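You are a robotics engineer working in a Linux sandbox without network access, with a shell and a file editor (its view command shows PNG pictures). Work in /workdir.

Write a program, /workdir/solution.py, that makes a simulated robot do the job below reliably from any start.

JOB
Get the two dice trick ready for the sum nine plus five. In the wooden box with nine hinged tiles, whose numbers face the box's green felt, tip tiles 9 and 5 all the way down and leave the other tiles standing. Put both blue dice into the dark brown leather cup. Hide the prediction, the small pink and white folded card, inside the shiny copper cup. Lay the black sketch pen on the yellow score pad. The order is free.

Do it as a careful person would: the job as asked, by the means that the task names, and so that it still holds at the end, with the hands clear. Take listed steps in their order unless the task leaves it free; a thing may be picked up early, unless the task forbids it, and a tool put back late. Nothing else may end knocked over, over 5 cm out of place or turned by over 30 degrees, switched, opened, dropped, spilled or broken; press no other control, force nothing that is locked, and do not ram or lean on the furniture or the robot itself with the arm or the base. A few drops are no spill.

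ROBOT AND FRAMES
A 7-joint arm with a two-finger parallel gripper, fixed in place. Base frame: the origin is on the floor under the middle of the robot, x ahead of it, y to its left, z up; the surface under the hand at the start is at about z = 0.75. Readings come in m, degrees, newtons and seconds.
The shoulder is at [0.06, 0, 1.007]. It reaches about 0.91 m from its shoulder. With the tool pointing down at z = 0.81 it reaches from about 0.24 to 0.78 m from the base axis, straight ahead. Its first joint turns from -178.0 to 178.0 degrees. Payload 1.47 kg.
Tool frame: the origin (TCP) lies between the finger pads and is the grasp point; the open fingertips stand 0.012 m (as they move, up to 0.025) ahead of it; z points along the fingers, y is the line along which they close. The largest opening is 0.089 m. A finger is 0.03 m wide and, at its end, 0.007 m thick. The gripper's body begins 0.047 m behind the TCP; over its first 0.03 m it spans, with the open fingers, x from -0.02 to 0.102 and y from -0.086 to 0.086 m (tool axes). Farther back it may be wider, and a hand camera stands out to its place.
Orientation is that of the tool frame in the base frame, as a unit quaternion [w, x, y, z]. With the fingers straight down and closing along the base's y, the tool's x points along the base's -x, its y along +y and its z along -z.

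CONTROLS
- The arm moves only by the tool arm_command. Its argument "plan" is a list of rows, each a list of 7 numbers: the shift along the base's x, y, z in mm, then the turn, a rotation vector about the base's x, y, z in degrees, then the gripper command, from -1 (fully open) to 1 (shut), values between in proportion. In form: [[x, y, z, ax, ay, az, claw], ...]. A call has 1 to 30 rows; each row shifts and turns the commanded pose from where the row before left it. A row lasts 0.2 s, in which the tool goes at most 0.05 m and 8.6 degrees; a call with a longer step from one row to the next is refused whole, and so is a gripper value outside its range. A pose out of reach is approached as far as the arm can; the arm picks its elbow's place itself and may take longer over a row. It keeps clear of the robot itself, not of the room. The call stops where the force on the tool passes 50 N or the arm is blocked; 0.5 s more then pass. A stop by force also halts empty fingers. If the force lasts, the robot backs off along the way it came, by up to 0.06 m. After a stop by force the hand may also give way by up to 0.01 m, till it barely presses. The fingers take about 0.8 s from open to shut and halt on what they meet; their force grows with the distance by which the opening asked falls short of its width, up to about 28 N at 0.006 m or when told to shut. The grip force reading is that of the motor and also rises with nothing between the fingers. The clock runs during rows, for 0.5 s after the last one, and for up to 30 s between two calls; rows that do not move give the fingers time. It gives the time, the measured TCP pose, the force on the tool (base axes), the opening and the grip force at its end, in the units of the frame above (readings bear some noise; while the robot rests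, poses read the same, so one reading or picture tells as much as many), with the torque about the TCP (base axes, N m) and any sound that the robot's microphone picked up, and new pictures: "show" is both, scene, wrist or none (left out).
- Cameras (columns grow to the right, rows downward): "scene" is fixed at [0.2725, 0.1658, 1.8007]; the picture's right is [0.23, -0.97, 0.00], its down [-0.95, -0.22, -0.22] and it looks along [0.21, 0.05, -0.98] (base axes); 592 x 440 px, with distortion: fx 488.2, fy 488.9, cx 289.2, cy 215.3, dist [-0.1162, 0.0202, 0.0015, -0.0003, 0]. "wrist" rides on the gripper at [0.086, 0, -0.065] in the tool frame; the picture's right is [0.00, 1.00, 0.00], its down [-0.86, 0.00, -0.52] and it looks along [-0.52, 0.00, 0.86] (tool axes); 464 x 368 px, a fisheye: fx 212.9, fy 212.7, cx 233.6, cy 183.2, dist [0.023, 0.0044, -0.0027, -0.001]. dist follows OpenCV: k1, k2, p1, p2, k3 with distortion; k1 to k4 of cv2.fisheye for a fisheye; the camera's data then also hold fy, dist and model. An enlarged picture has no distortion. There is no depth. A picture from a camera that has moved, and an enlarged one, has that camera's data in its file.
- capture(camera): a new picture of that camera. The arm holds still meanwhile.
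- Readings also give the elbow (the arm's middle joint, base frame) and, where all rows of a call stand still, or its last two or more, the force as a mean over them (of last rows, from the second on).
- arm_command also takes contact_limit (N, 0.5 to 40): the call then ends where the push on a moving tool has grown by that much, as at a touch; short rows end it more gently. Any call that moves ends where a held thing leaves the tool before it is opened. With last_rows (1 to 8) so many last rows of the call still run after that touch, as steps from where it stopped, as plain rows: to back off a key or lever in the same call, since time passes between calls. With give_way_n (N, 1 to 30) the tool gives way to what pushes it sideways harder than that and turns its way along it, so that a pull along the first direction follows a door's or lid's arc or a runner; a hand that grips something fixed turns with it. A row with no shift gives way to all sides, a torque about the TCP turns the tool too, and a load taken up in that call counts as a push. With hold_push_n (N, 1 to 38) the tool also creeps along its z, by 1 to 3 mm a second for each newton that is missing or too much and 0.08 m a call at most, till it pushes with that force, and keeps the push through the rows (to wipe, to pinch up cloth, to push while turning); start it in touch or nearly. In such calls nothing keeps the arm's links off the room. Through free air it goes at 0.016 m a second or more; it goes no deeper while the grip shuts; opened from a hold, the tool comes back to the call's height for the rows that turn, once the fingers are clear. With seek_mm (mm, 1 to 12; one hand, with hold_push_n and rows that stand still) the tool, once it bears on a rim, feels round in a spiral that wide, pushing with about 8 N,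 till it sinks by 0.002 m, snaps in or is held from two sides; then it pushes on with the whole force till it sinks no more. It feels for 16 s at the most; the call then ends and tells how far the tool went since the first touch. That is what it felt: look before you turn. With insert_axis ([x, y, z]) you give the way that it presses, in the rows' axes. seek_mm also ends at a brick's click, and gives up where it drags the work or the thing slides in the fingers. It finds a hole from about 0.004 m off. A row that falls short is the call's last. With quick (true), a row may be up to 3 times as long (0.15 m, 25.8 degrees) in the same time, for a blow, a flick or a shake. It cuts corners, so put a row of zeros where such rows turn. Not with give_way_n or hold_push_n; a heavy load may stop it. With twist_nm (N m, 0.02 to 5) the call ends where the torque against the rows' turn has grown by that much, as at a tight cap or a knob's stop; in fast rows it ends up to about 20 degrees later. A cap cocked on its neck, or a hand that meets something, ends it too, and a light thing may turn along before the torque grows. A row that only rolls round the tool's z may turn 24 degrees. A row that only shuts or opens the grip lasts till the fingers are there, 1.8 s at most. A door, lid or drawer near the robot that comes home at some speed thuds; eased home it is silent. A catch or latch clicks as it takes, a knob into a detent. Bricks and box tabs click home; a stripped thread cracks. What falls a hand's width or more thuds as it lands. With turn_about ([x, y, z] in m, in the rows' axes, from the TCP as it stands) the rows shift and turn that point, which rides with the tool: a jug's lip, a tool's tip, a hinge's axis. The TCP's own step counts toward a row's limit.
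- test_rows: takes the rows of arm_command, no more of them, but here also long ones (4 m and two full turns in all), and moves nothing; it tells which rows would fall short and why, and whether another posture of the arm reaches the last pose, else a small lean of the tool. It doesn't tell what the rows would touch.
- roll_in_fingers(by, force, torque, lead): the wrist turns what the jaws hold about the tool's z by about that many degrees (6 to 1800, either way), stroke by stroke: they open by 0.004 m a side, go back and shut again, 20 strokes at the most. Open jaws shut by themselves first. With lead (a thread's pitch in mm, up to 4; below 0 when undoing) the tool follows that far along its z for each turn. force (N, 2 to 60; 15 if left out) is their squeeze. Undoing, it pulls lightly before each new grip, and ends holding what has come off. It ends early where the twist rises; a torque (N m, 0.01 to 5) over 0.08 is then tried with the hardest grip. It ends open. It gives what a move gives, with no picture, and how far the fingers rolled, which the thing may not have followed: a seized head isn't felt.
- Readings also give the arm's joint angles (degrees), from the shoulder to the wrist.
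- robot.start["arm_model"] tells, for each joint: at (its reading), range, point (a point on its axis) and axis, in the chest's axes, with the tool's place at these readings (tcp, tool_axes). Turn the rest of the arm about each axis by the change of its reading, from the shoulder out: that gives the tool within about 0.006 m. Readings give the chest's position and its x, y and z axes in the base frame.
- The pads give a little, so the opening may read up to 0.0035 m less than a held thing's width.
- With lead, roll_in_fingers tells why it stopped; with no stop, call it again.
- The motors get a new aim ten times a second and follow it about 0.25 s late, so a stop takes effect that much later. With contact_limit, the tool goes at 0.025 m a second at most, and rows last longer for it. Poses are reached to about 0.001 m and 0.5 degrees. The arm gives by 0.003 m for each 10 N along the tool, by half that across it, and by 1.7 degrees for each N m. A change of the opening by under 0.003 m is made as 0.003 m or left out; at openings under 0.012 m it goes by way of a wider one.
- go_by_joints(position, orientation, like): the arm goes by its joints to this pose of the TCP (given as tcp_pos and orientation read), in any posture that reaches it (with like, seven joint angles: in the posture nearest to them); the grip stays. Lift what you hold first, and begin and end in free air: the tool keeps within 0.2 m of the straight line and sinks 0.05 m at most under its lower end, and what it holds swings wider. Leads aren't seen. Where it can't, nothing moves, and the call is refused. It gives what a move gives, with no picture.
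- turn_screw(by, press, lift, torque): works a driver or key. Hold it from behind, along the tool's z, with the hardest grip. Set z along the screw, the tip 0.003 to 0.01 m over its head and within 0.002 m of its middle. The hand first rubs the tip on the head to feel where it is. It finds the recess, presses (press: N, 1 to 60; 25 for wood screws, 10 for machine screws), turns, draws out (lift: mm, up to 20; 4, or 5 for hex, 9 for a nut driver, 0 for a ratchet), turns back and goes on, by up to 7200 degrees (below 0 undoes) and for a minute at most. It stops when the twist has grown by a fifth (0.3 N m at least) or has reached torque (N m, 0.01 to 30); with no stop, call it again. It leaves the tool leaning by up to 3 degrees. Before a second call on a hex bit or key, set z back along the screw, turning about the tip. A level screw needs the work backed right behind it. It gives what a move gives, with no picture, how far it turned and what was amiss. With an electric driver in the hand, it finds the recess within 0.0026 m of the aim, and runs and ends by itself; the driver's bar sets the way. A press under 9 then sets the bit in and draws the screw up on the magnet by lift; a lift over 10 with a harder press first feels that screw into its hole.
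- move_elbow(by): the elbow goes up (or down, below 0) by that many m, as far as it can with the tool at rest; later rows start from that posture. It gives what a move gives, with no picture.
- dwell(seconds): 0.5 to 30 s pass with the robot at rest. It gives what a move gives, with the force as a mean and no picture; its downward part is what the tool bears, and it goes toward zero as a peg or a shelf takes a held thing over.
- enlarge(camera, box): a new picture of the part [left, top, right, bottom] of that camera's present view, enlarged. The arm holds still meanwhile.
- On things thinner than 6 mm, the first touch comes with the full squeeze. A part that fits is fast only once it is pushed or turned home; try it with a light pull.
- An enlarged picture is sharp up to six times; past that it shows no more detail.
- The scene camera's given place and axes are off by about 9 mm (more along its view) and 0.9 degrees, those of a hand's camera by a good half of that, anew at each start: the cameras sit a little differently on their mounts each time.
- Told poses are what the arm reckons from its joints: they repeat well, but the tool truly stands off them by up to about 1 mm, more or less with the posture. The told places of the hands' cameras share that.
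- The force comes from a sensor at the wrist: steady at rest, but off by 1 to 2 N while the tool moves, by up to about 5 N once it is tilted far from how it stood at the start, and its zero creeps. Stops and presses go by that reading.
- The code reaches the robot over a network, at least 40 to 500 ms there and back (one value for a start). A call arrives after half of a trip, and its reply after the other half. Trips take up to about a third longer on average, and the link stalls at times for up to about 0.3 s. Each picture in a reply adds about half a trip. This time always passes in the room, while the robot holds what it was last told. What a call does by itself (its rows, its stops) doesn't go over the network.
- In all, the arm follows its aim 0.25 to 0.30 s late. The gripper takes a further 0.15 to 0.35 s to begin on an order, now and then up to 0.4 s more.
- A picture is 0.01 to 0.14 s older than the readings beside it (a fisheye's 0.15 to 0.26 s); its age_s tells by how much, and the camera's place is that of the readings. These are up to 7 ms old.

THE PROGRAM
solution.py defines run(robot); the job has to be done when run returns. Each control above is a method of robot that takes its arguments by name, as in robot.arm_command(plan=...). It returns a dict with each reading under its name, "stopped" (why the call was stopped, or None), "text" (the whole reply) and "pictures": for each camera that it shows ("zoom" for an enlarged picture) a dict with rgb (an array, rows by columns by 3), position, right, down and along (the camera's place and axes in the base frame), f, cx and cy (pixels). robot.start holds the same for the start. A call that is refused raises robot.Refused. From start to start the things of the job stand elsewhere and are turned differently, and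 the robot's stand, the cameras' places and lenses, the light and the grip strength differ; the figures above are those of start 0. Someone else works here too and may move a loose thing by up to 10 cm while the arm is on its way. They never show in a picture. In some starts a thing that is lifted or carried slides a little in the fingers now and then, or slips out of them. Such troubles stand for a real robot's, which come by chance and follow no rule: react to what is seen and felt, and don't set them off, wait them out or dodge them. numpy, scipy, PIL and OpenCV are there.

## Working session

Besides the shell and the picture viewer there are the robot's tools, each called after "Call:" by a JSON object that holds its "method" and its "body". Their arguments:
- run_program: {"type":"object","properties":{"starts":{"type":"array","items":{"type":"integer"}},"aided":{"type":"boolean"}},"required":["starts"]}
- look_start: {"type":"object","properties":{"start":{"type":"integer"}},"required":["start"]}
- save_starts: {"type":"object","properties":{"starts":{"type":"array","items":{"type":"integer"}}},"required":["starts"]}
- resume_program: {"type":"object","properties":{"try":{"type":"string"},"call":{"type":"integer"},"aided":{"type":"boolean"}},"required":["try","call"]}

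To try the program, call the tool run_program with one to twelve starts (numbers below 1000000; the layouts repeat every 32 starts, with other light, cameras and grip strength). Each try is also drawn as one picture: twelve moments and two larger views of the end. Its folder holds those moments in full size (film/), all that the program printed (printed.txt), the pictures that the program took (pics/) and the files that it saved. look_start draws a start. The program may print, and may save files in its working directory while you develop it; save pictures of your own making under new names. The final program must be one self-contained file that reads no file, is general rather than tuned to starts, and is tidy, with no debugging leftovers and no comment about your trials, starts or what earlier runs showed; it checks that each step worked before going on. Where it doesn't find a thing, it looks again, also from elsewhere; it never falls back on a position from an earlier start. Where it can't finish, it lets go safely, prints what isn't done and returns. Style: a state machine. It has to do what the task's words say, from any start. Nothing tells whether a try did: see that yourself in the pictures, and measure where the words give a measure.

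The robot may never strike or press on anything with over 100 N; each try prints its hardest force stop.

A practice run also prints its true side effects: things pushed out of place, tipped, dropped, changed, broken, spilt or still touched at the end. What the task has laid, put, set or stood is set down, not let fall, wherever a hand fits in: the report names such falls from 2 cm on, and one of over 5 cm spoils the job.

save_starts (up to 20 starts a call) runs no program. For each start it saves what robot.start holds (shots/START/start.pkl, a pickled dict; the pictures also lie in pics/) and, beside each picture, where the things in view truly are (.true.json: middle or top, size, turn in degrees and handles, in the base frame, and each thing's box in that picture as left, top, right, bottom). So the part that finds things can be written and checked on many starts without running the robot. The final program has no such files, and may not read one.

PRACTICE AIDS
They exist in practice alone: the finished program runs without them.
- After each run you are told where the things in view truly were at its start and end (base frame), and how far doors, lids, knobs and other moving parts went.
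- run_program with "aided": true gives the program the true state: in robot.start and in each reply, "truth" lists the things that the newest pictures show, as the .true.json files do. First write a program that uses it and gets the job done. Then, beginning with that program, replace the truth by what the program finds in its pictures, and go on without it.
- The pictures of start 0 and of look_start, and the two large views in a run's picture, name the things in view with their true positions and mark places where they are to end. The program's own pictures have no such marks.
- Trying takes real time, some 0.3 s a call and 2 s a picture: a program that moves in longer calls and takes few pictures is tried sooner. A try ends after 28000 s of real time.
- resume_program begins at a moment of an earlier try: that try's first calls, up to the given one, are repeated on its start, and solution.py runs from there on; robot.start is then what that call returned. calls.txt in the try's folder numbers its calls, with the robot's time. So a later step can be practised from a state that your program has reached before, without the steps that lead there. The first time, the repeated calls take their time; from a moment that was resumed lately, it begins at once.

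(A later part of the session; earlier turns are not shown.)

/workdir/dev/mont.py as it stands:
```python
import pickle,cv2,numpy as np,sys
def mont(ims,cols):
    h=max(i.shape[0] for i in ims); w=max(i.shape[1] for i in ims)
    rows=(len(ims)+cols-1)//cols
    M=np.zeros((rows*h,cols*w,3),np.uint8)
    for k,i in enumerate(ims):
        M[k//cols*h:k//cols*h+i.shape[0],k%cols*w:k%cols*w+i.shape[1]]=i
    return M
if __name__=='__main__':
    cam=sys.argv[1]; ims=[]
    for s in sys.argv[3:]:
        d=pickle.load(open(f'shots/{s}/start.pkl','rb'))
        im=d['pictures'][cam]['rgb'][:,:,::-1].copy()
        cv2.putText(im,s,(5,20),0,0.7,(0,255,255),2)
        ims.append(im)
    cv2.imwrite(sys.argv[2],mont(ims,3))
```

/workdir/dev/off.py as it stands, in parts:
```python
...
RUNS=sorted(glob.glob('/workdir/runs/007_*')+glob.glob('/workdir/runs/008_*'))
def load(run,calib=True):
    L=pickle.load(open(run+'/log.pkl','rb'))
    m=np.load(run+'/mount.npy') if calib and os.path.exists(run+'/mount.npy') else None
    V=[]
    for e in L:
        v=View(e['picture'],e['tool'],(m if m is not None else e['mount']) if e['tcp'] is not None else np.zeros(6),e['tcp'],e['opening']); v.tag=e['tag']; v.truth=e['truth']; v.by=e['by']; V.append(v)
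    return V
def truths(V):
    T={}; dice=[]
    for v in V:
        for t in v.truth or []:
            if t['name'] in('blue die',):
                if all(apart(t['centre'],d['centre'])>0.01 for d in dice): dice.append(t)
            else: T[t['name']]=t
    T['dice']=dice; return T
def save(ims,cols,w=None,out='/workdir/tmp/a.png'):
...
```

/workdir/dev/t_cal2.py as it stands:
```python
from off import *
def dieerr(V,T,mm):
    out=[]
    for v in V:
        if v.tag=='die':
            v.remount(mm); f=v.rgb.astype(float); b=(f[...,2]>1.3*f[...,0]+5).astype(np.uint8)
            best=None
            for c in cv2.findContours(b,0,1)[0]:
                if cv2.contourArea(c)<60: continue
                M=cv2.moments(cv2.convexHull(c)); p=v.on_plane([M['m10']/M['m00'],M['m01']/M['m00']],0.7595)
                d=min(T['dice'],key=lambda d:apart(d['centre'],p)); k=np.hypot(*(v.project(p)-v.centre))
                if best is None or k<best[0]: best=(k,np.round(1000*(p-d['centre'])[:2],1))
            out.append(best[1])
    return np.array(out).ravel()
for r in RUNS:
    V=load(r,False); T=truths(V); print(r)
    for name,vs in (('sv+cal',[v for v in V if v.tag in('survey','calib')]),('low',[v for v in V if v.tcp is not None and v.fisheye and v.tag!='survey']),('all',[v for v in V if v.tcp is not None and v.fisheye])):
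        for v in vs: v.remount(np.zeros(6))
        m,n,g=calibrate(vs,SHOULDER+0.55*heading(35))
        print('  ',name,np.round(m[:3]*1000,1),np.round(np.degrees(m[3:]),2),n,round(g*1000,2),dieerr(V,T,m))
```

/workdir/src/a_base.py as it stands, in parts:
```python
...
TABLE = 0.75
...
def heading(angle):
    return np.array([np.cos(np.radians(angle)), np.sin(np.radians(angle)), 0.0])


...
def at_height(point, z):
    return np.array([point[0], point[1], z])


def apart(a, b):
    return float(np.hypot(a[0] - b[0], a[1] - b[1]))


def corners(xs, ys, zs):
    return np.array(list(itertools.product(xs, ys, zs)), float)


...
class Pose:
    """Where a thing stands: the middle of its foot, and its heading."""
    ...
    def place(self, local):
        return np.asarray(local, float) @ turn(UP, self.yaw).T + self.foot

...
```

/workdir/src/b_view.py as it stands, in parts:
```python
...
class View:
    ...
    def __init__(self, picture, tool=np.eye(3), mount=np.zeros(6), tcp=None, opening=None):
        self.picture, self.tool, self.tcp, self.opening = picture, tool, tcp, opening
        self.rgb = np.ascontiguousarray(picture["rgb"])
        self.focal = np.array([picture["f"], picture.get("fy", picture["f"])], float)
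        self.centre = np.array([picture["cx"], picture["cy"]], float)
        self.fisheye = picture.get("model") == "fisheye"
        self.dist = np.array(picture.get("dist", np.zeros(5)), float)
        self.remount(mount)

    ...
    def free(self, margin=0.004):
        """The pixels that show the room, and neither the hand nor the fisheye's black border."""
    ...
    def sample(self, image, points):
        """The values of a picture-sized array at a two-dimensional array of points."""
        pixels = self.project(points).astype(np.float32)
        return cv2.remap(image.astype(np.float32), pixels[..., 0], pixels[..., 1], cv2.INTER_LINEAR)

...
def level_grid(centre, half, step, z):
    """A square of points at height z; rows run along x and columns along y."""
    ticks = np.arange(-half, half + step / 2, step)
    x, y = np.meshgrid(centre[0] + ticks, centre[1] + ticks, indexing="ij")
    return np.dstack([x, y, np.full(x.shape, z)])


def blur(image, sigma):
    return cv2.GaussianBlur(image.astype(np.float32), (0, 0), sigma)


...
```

```bash
cd /workdir; sed -i 's|self.centre = np.array(\[picture\["cx"\], picture\["cy"\]\], float)|self.centre = np.array([picture["cx"], picture["cy"]], float) - 0.5|' src/b_view.py; cd dev; sed -i "s/for name,vs in (.*):$/for name,vs in (('sv+cal',[v for v in V if v.tag in('survey','calib')]),):/; s/^        print('  ',name/        np.save(r+'\/mount.npy',m); print('  ',name/" t_cal2.py; python3 t_cal2.py | grep sv
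```

```text
   sv+cal [ 1.6 -0.4 -7.8] [ 0.54 -0.04  0.11] 722 0.78 [ 0.3 -2.2  1.2 -2.3 -0.7 -2.5  0.3 -2.7]
   sv+cal [-5.1 -2.4  7.6] [-0.04  0.35  0.52] 649 0.52 [-0.5 -1.5 -0.7 -1.7 -3.  -1.9 -1.9 -2. ]
   sv+cal [ 1.8  1.8 -1.5] [ 0.23 -0.22  0.31] 719 0.45 [-0.9 -1.3 -0.5 -1.4 -1.1 -2.1 -0.3 -2.1]
   sv+cal [-0.4  2.5 -5. ] [-0.56 -0.11 -0.06] 669 0.76 [-2.2  0.1 -1.2  0.2 -2.3  0.1 -0.9 -0.1]
   sv+cal [-5.2 -9.8  5.4] [-0.03  0.29 -0.13] 819 0.62 [ 0.2  0.9  0.6  0.7 -0.1  0.9  2.1 -0.6]
   sv+cal [-8.9 -5.1 10. ] [-0.19 -0.08  0.11] 884 0.59 [ 0.2 -0.5  1.4 -0.8  0.5 -0.3  1.7 -0.7]
   sv+cal [-9.9  1.9  1.3] [ 0.52 -0.08  0.06] 614 0.65 [ 0.1 -1.2  0.2 -1.3 -0.  -1.3  0.3 -1.4]
   sv+cal [-0.5 -1.7 -6.4] [-0.37  0.19 -0.57] 661 0.55 [-2.2 -0.  -1.8 -0.2 -2.7 -0.  -2.4 -0.3]
```

```bash
cd /workdir/dev; cat > t_col.py <<'E'
from off import *
def med(v,P):
    P=np.asarray(P).reshape(1,-1,3); return np.median(v.sample(v.rgb,P)[0],0).astype(int)
ims=[]
for r in RUNS:
    V=load(r); T=truths(V); print(r[-7:],end=' ')
    v=[v for v in V if v.tag=='box'][0]; pv=np.array(T['number five tile']['pivot']); B=Pose(at_height(pv+0.06*heading(45),TABLE),45)
    print('felt',med(v,B.place(corners(np.linspace(-.03,.06,9),np.linspace(-.1,.1,9),[.007]))),'wall',med(v,B.place(corners(np.linspace(-.03,.06,9),[-.14,.14],[.036]))),
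      'tile',med(v,B.place(corners([-.061],np.linspace(-.1,.1,19),[.03]))),'table',med(v,B.place(corners(np.linspace(-.3,-.2,9),np.linspace(-.1,.1,9),[.0]))),'body',np.median(v.rgb[345:360,200:260].reshape(-1,3),0).astype(int),end=' ')
    v=[v for v in V if v.tag=='pad'][0]; print('pad',med(v,np.array(T['score pad']['centre'])+corners([-.02,0,.02],[-.02,0,.02],[.004])))
    ims+=[v.rgb for v in V if v.tag in('card','leather','copper','pen') and not v.fisheye]
save(ims,10,190)
E
python3 t_col.py
```

```text
start47 felt [42 82 56] wall [125  89  59] tile [154 132  86] table [87 59 61] body [145 137 124] pad [232 220 139]
start34 felt [51 96 63] wall [192 146  97] tile [216 186 125] table [83 48 42] body [110 103  85] pad [249 239 155]
start37 felt [43 86 60] wall [166 130  91] tile [159 144 101] table [86 56 54] body [167 170 170] pad [254 254 184]
start40 felt [37 75 53] wall [129  98  68] tile [145 123  77] table [82 58 62] body [122 117 104] pad [225 220 143]
start42 felt [37 72 49] wall [145 110  76] tile [176 150 102] table [70 43 43] body [142 141 123] pad [208 199 123]
start53 felt [ 57 107  73] wall [203 157 109] tile [209 181 119] table [92 57 53] body [95 88 76] pad [241 232 142]
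start54 felt [47 86 56] wall [160 114  74] tile [163 132  84] table [86 55 51] body [143 125 111] pad [253 253 166]
start59 felt [36 71 45] wall [130  96  62] tile [118 103  66] table [67 43 37] body [122 120 111] pad [208 195 110]
```

View /workdir/tmp/a.png

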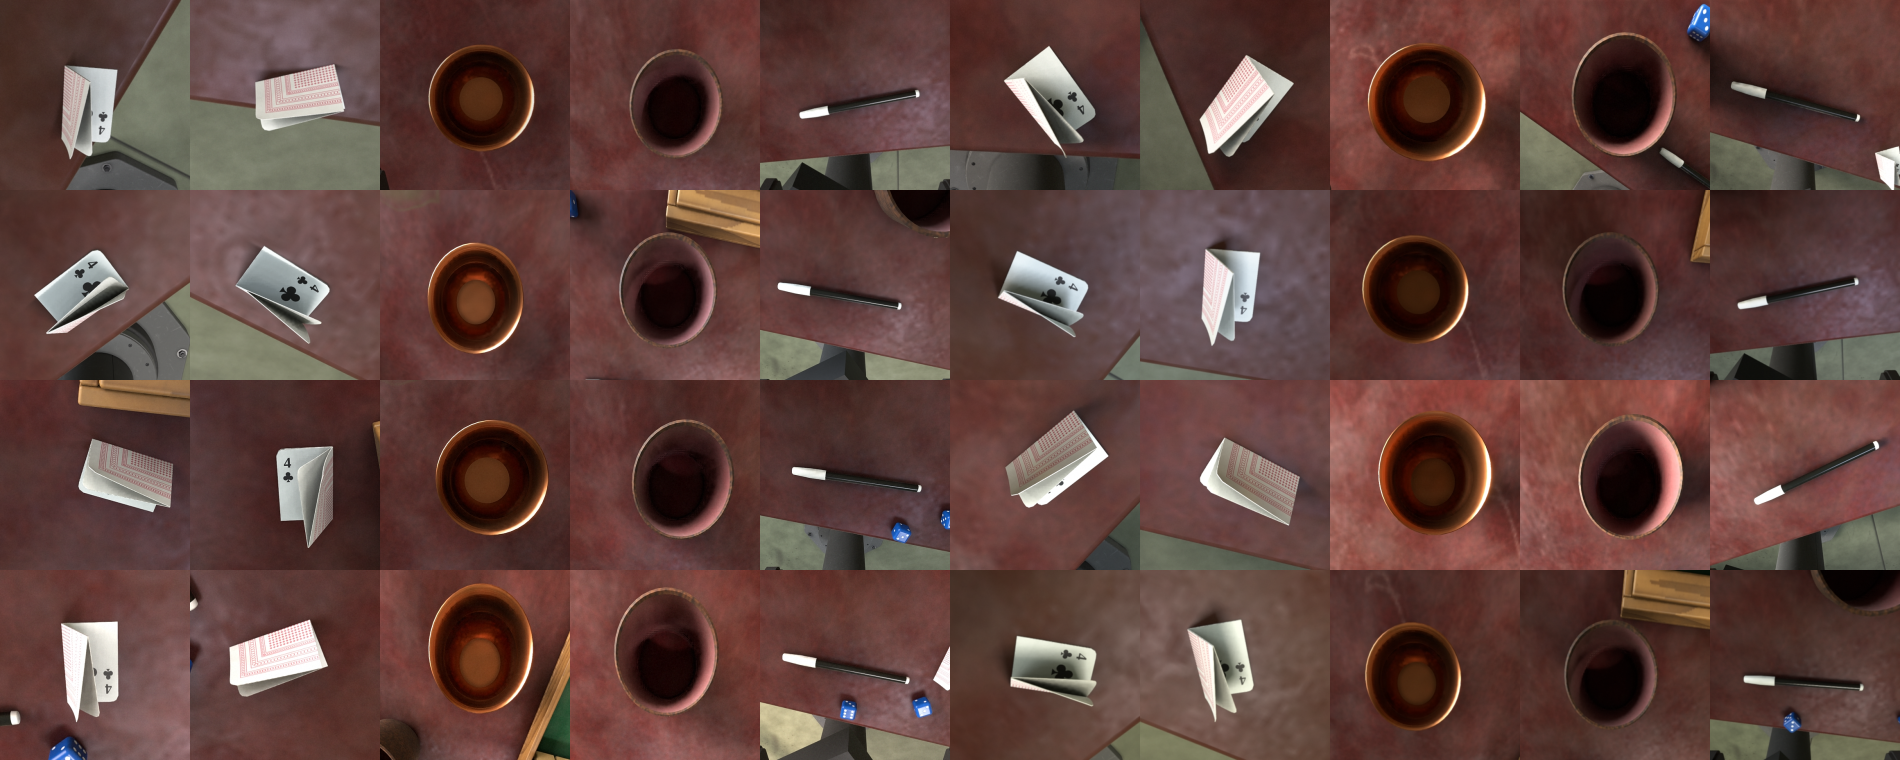

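```bash
cd /workdir; cat > src/b2_sight.py <<'E'

# ---------------------------------------------------------------- colours

def ramp(value, low, high):
    return np.clip((value - low) / (high - low), 0, 1)


class Colours:
    """How much each pixel looks like each material, from 0 to 1."""

    def __init__(self, rgb):
        smooth = blur(rgb, 0.7) + 4
        red, green, blue = np.moveaxis(smooth, 2, 0)
        warm, cool = np.log(red / green), np.log(blue / green)
        reddish = (warm > 0.17) & (cool > -0.25)
        level = float(np.median(green[reddish] if reddish.mean() > 0.02 else green))
        light = np.log(green / level)
        self.light = light
        self.blue = ramp(cool - warm, 0.2, 0.45) * ramp(cool, 0.1, 0.25)
        self.felt = ramp(-warm, 0.15, 0.35) * ramp(-cool, 0.0, 0.15)
        self.yellow = ramp(-cool - 2 * np.abs(warm), 0.05, 0.2) * ramp(light, 0.6, 0.9)
        self.wood = ramp(-cool, 0.18, 0.3) * ramp(warm, -0.1, 0.05) * ramp(-warm, -0.75, -0.55)
        self.copper = ramp(warm, 0.45, 0.7) * ramp(-cool, 0.25, 0.5)
        grey = ramp(-warm, -0.2, -0.08) * ramp(warm, -0.3, -0.15)
        self.pale = np.maximum(grey * ramp(light, -0.3, 0.2), ramp(light - warm, 0.3, 0.6))
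        self.pale *= ramp(cool, -0.32, -0.2) * (1 - self.blue) * (1 - self.felt)
        self.dark = ramp(-np.log(smooth.max(axis=2) / level), -0.15, 0.35)
        self.table = ramp(warm, 0.08, 0.2) * ramp(cool + 0.25 * warm, -0.2, -0.1) * (1 - self.pale)


def plan_view(views, grid, material):
    """A material's map on a level grid, blended from the views that see each point best."""
    total, weight = np.zeros(grid.shape[:2]), np.zeros(grid.shape[:2])
    for view in views:
        range_ = np.linalg.norm(grid - view.position, axis=2)
        trust = (view.sample(view.free(), grid) > 0.99) * ((view.position[2] - grid[..., 2]) / range_) ** 8
        total += trust * view.sample(getattr(view.colours, material), grid)
        weight += trust
    return (total / (weight + 1e-4)).astype(np.float32)

E
cat > dev/t_map.py <<'E'
from off import *
ims=[]
PAL=dict(table=(90,20,20),felt=(0,200,0),wood=(170,120,50),yellow=(255,255,0),copper=(255,80,0),pale=(255,255,255),blue=(0,80,255))
def paint(get):
    o=None
    for k,c in PAL.items():
        m=get(k)[...,None]
        o=m*np.array(c) if o is None else o*(1-m)+m*np.array(c)
    return o
for r in RUNS[:6]:
    V=load(r); vs=[v for v in V if v.tag=='survey']
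    for v in vs: v.colours=Colours(v.rgb)
    g=level_grid([0.48,0.3],0.62,0.002,0.757)
    ims.append(paint(lambda k:plan_view(vs,g,k)))
save(ims,3,560)
ims=[]
for r in RUNS:
    V=load(r)
    for v in V:
        if v.tag in('card','leather','copper','pen') and not v.fisheye:
            c=Colours(v.rgb); ims.append(paint(lambda k:getattr(c,k)))
save(ims,10,160,'/workdir/tmp/b.png')
E
cd dev; python3 t_map.py
```

```text
(no output)
```

View /workdir/tmp/a.png

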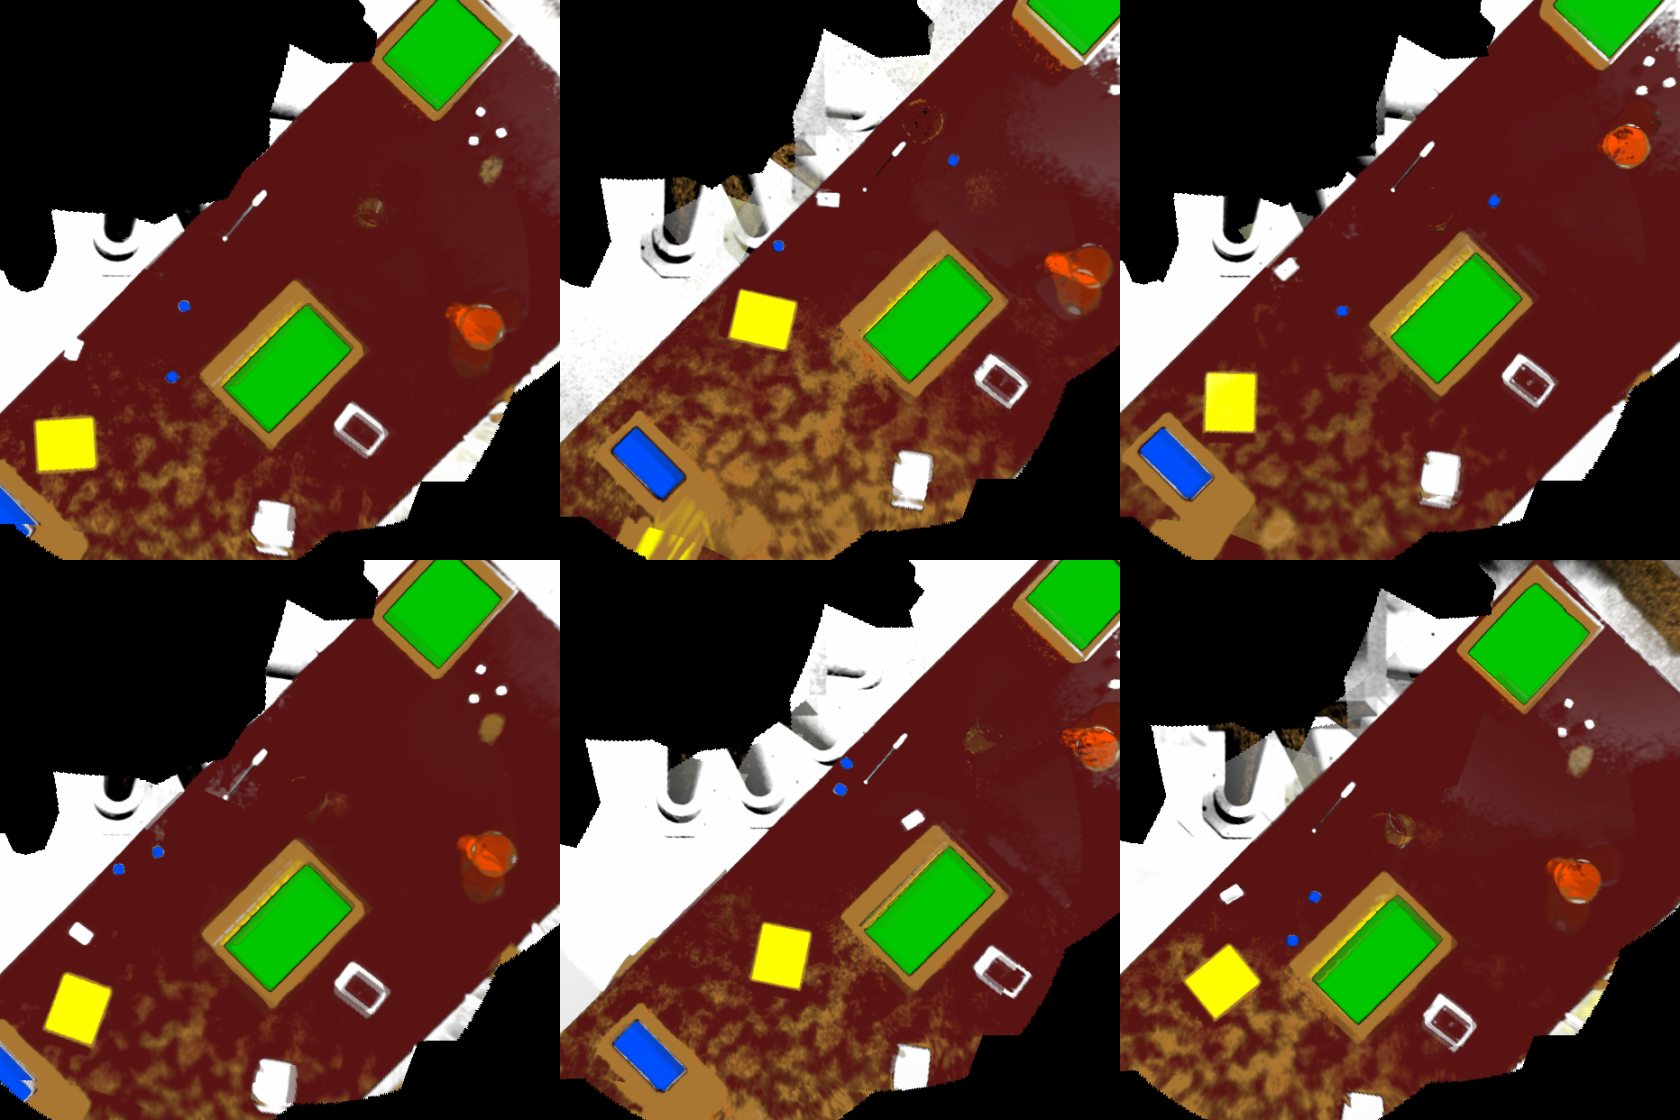

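View /workdir/tmp/b.png

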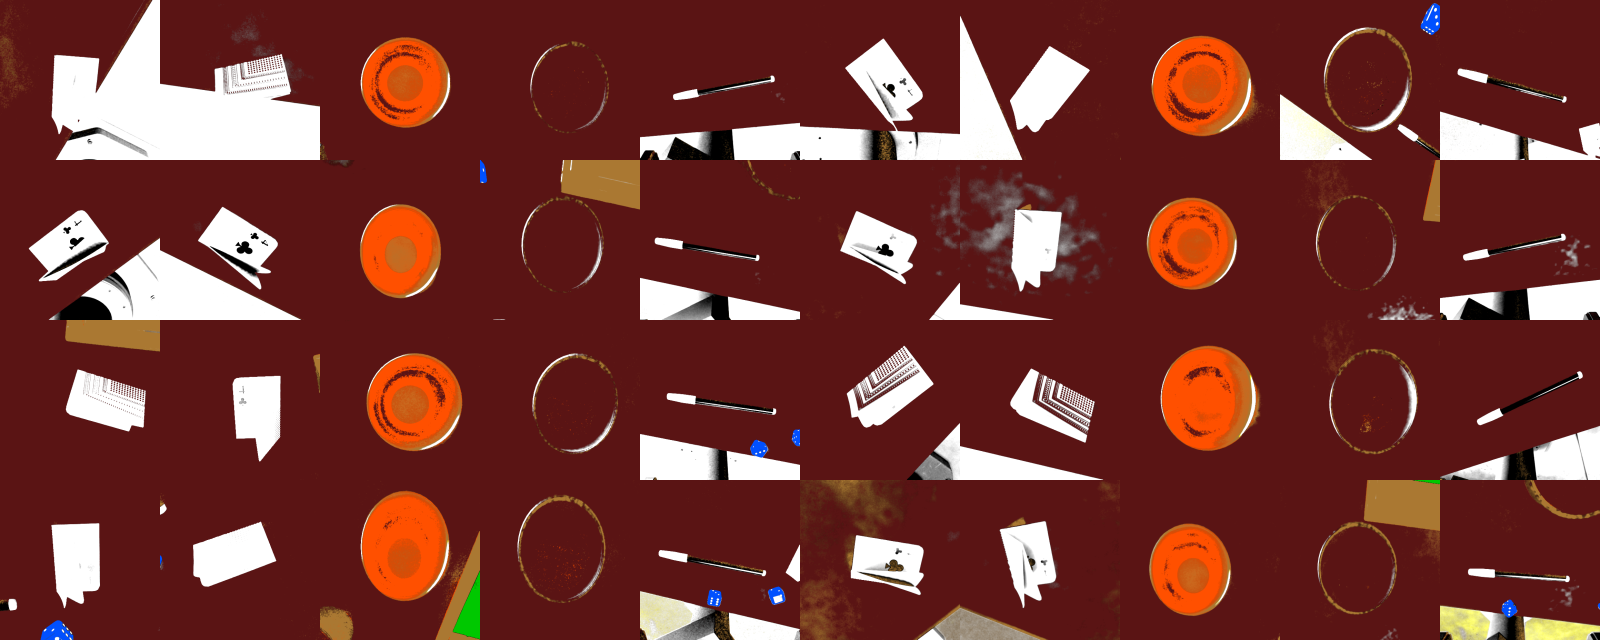

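```bash
cd /workdir/dev; cat > t_geo.py <<'E'
from off import *
def flat(v,pose,hx,hy,z,step=0.0005):
    x,y=np.meshgrid(np.arange(-hx,hx,step),np.arange(-hy,hy,step),indexing='ij')
    return v.sample(v.rgb,pose.place(np.dstack([x,y,np.full(x.shape,z)])))
ims=[]
for r in RUNS:
    V=load(r); T=truths(V); vs=[v for v in V if v.tag=='survey']
    for n,z in (('dice cup',0.088),('conjuring cup',0.081)):
        P=Pose(at_height(T[n]['centre'],TABLE))
        o=sorted(vs,key=lambda v:apart(v.position,P.foot))
        ims+=[flat(v,P,.08,.08,z,0.001) for v in o[:2]]
    for t,n,z in (('leather','dice cup',0.088),('copper','conjuring cup',0.081)):
        ims.append(flat([v for v in V if v.tag==t][1],Pose(at_height(T[n]['centre'],TABLE)),.048,.048,z,0.0006))
save(ims,12,150)
V=load(RUNS[4]); T=truths(V); pv=np.array(T['number five tile']['pivot']); B=Pose(at_height(pv+0.06*heading(45),TABLE),45)
v=[v for v in V if v.tag=='box'][0]
def grid(im,hx,hy,step):
    im=im.copy()
    for k in np.arange(-0.2,0.2,0.01):
        i=int(round((k+hx)/step)); j=int(round((k+hy)/step)); L=12 if round(k*100)%5==0 else 5
        if 0<=i<im.shape[0]: im[i,:L]=255; im[i,im.shape[1]//2-L:im.shape[1]//2]=255
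        if 0<=j<im.shape[1]: im[:L,j]=255; im[im.shape[0]//2-L:im.shape[0]//2,j]=255
    return im
a=grid(flat(v,B,.12,.16,.007),.12,.16,.0005); b=grid(flat(v,B,.12,.16,.036),.12,.16,.0005)
p=T['score pad']; c=grid(flat([v for v in V if v.tag=='pad'][1],Pose(at_height(p['centre'],TABLE),p['yaw']),.07,.09,.008),.07,.09,.0005)
p=T['black sketch pen']; d=grid(flat([v for v in V if v.tag=='pen'][1],Pose(at_height(p['centre'],TABLE),p['yaw']+90),.03,.09,.0045),.03,.09,.0005)
save([a,b,np.vstack([c,d])],3,None,'/workdir/tmp/b.png')
E
python3 t_geo.py
```

```text
(no output)
```

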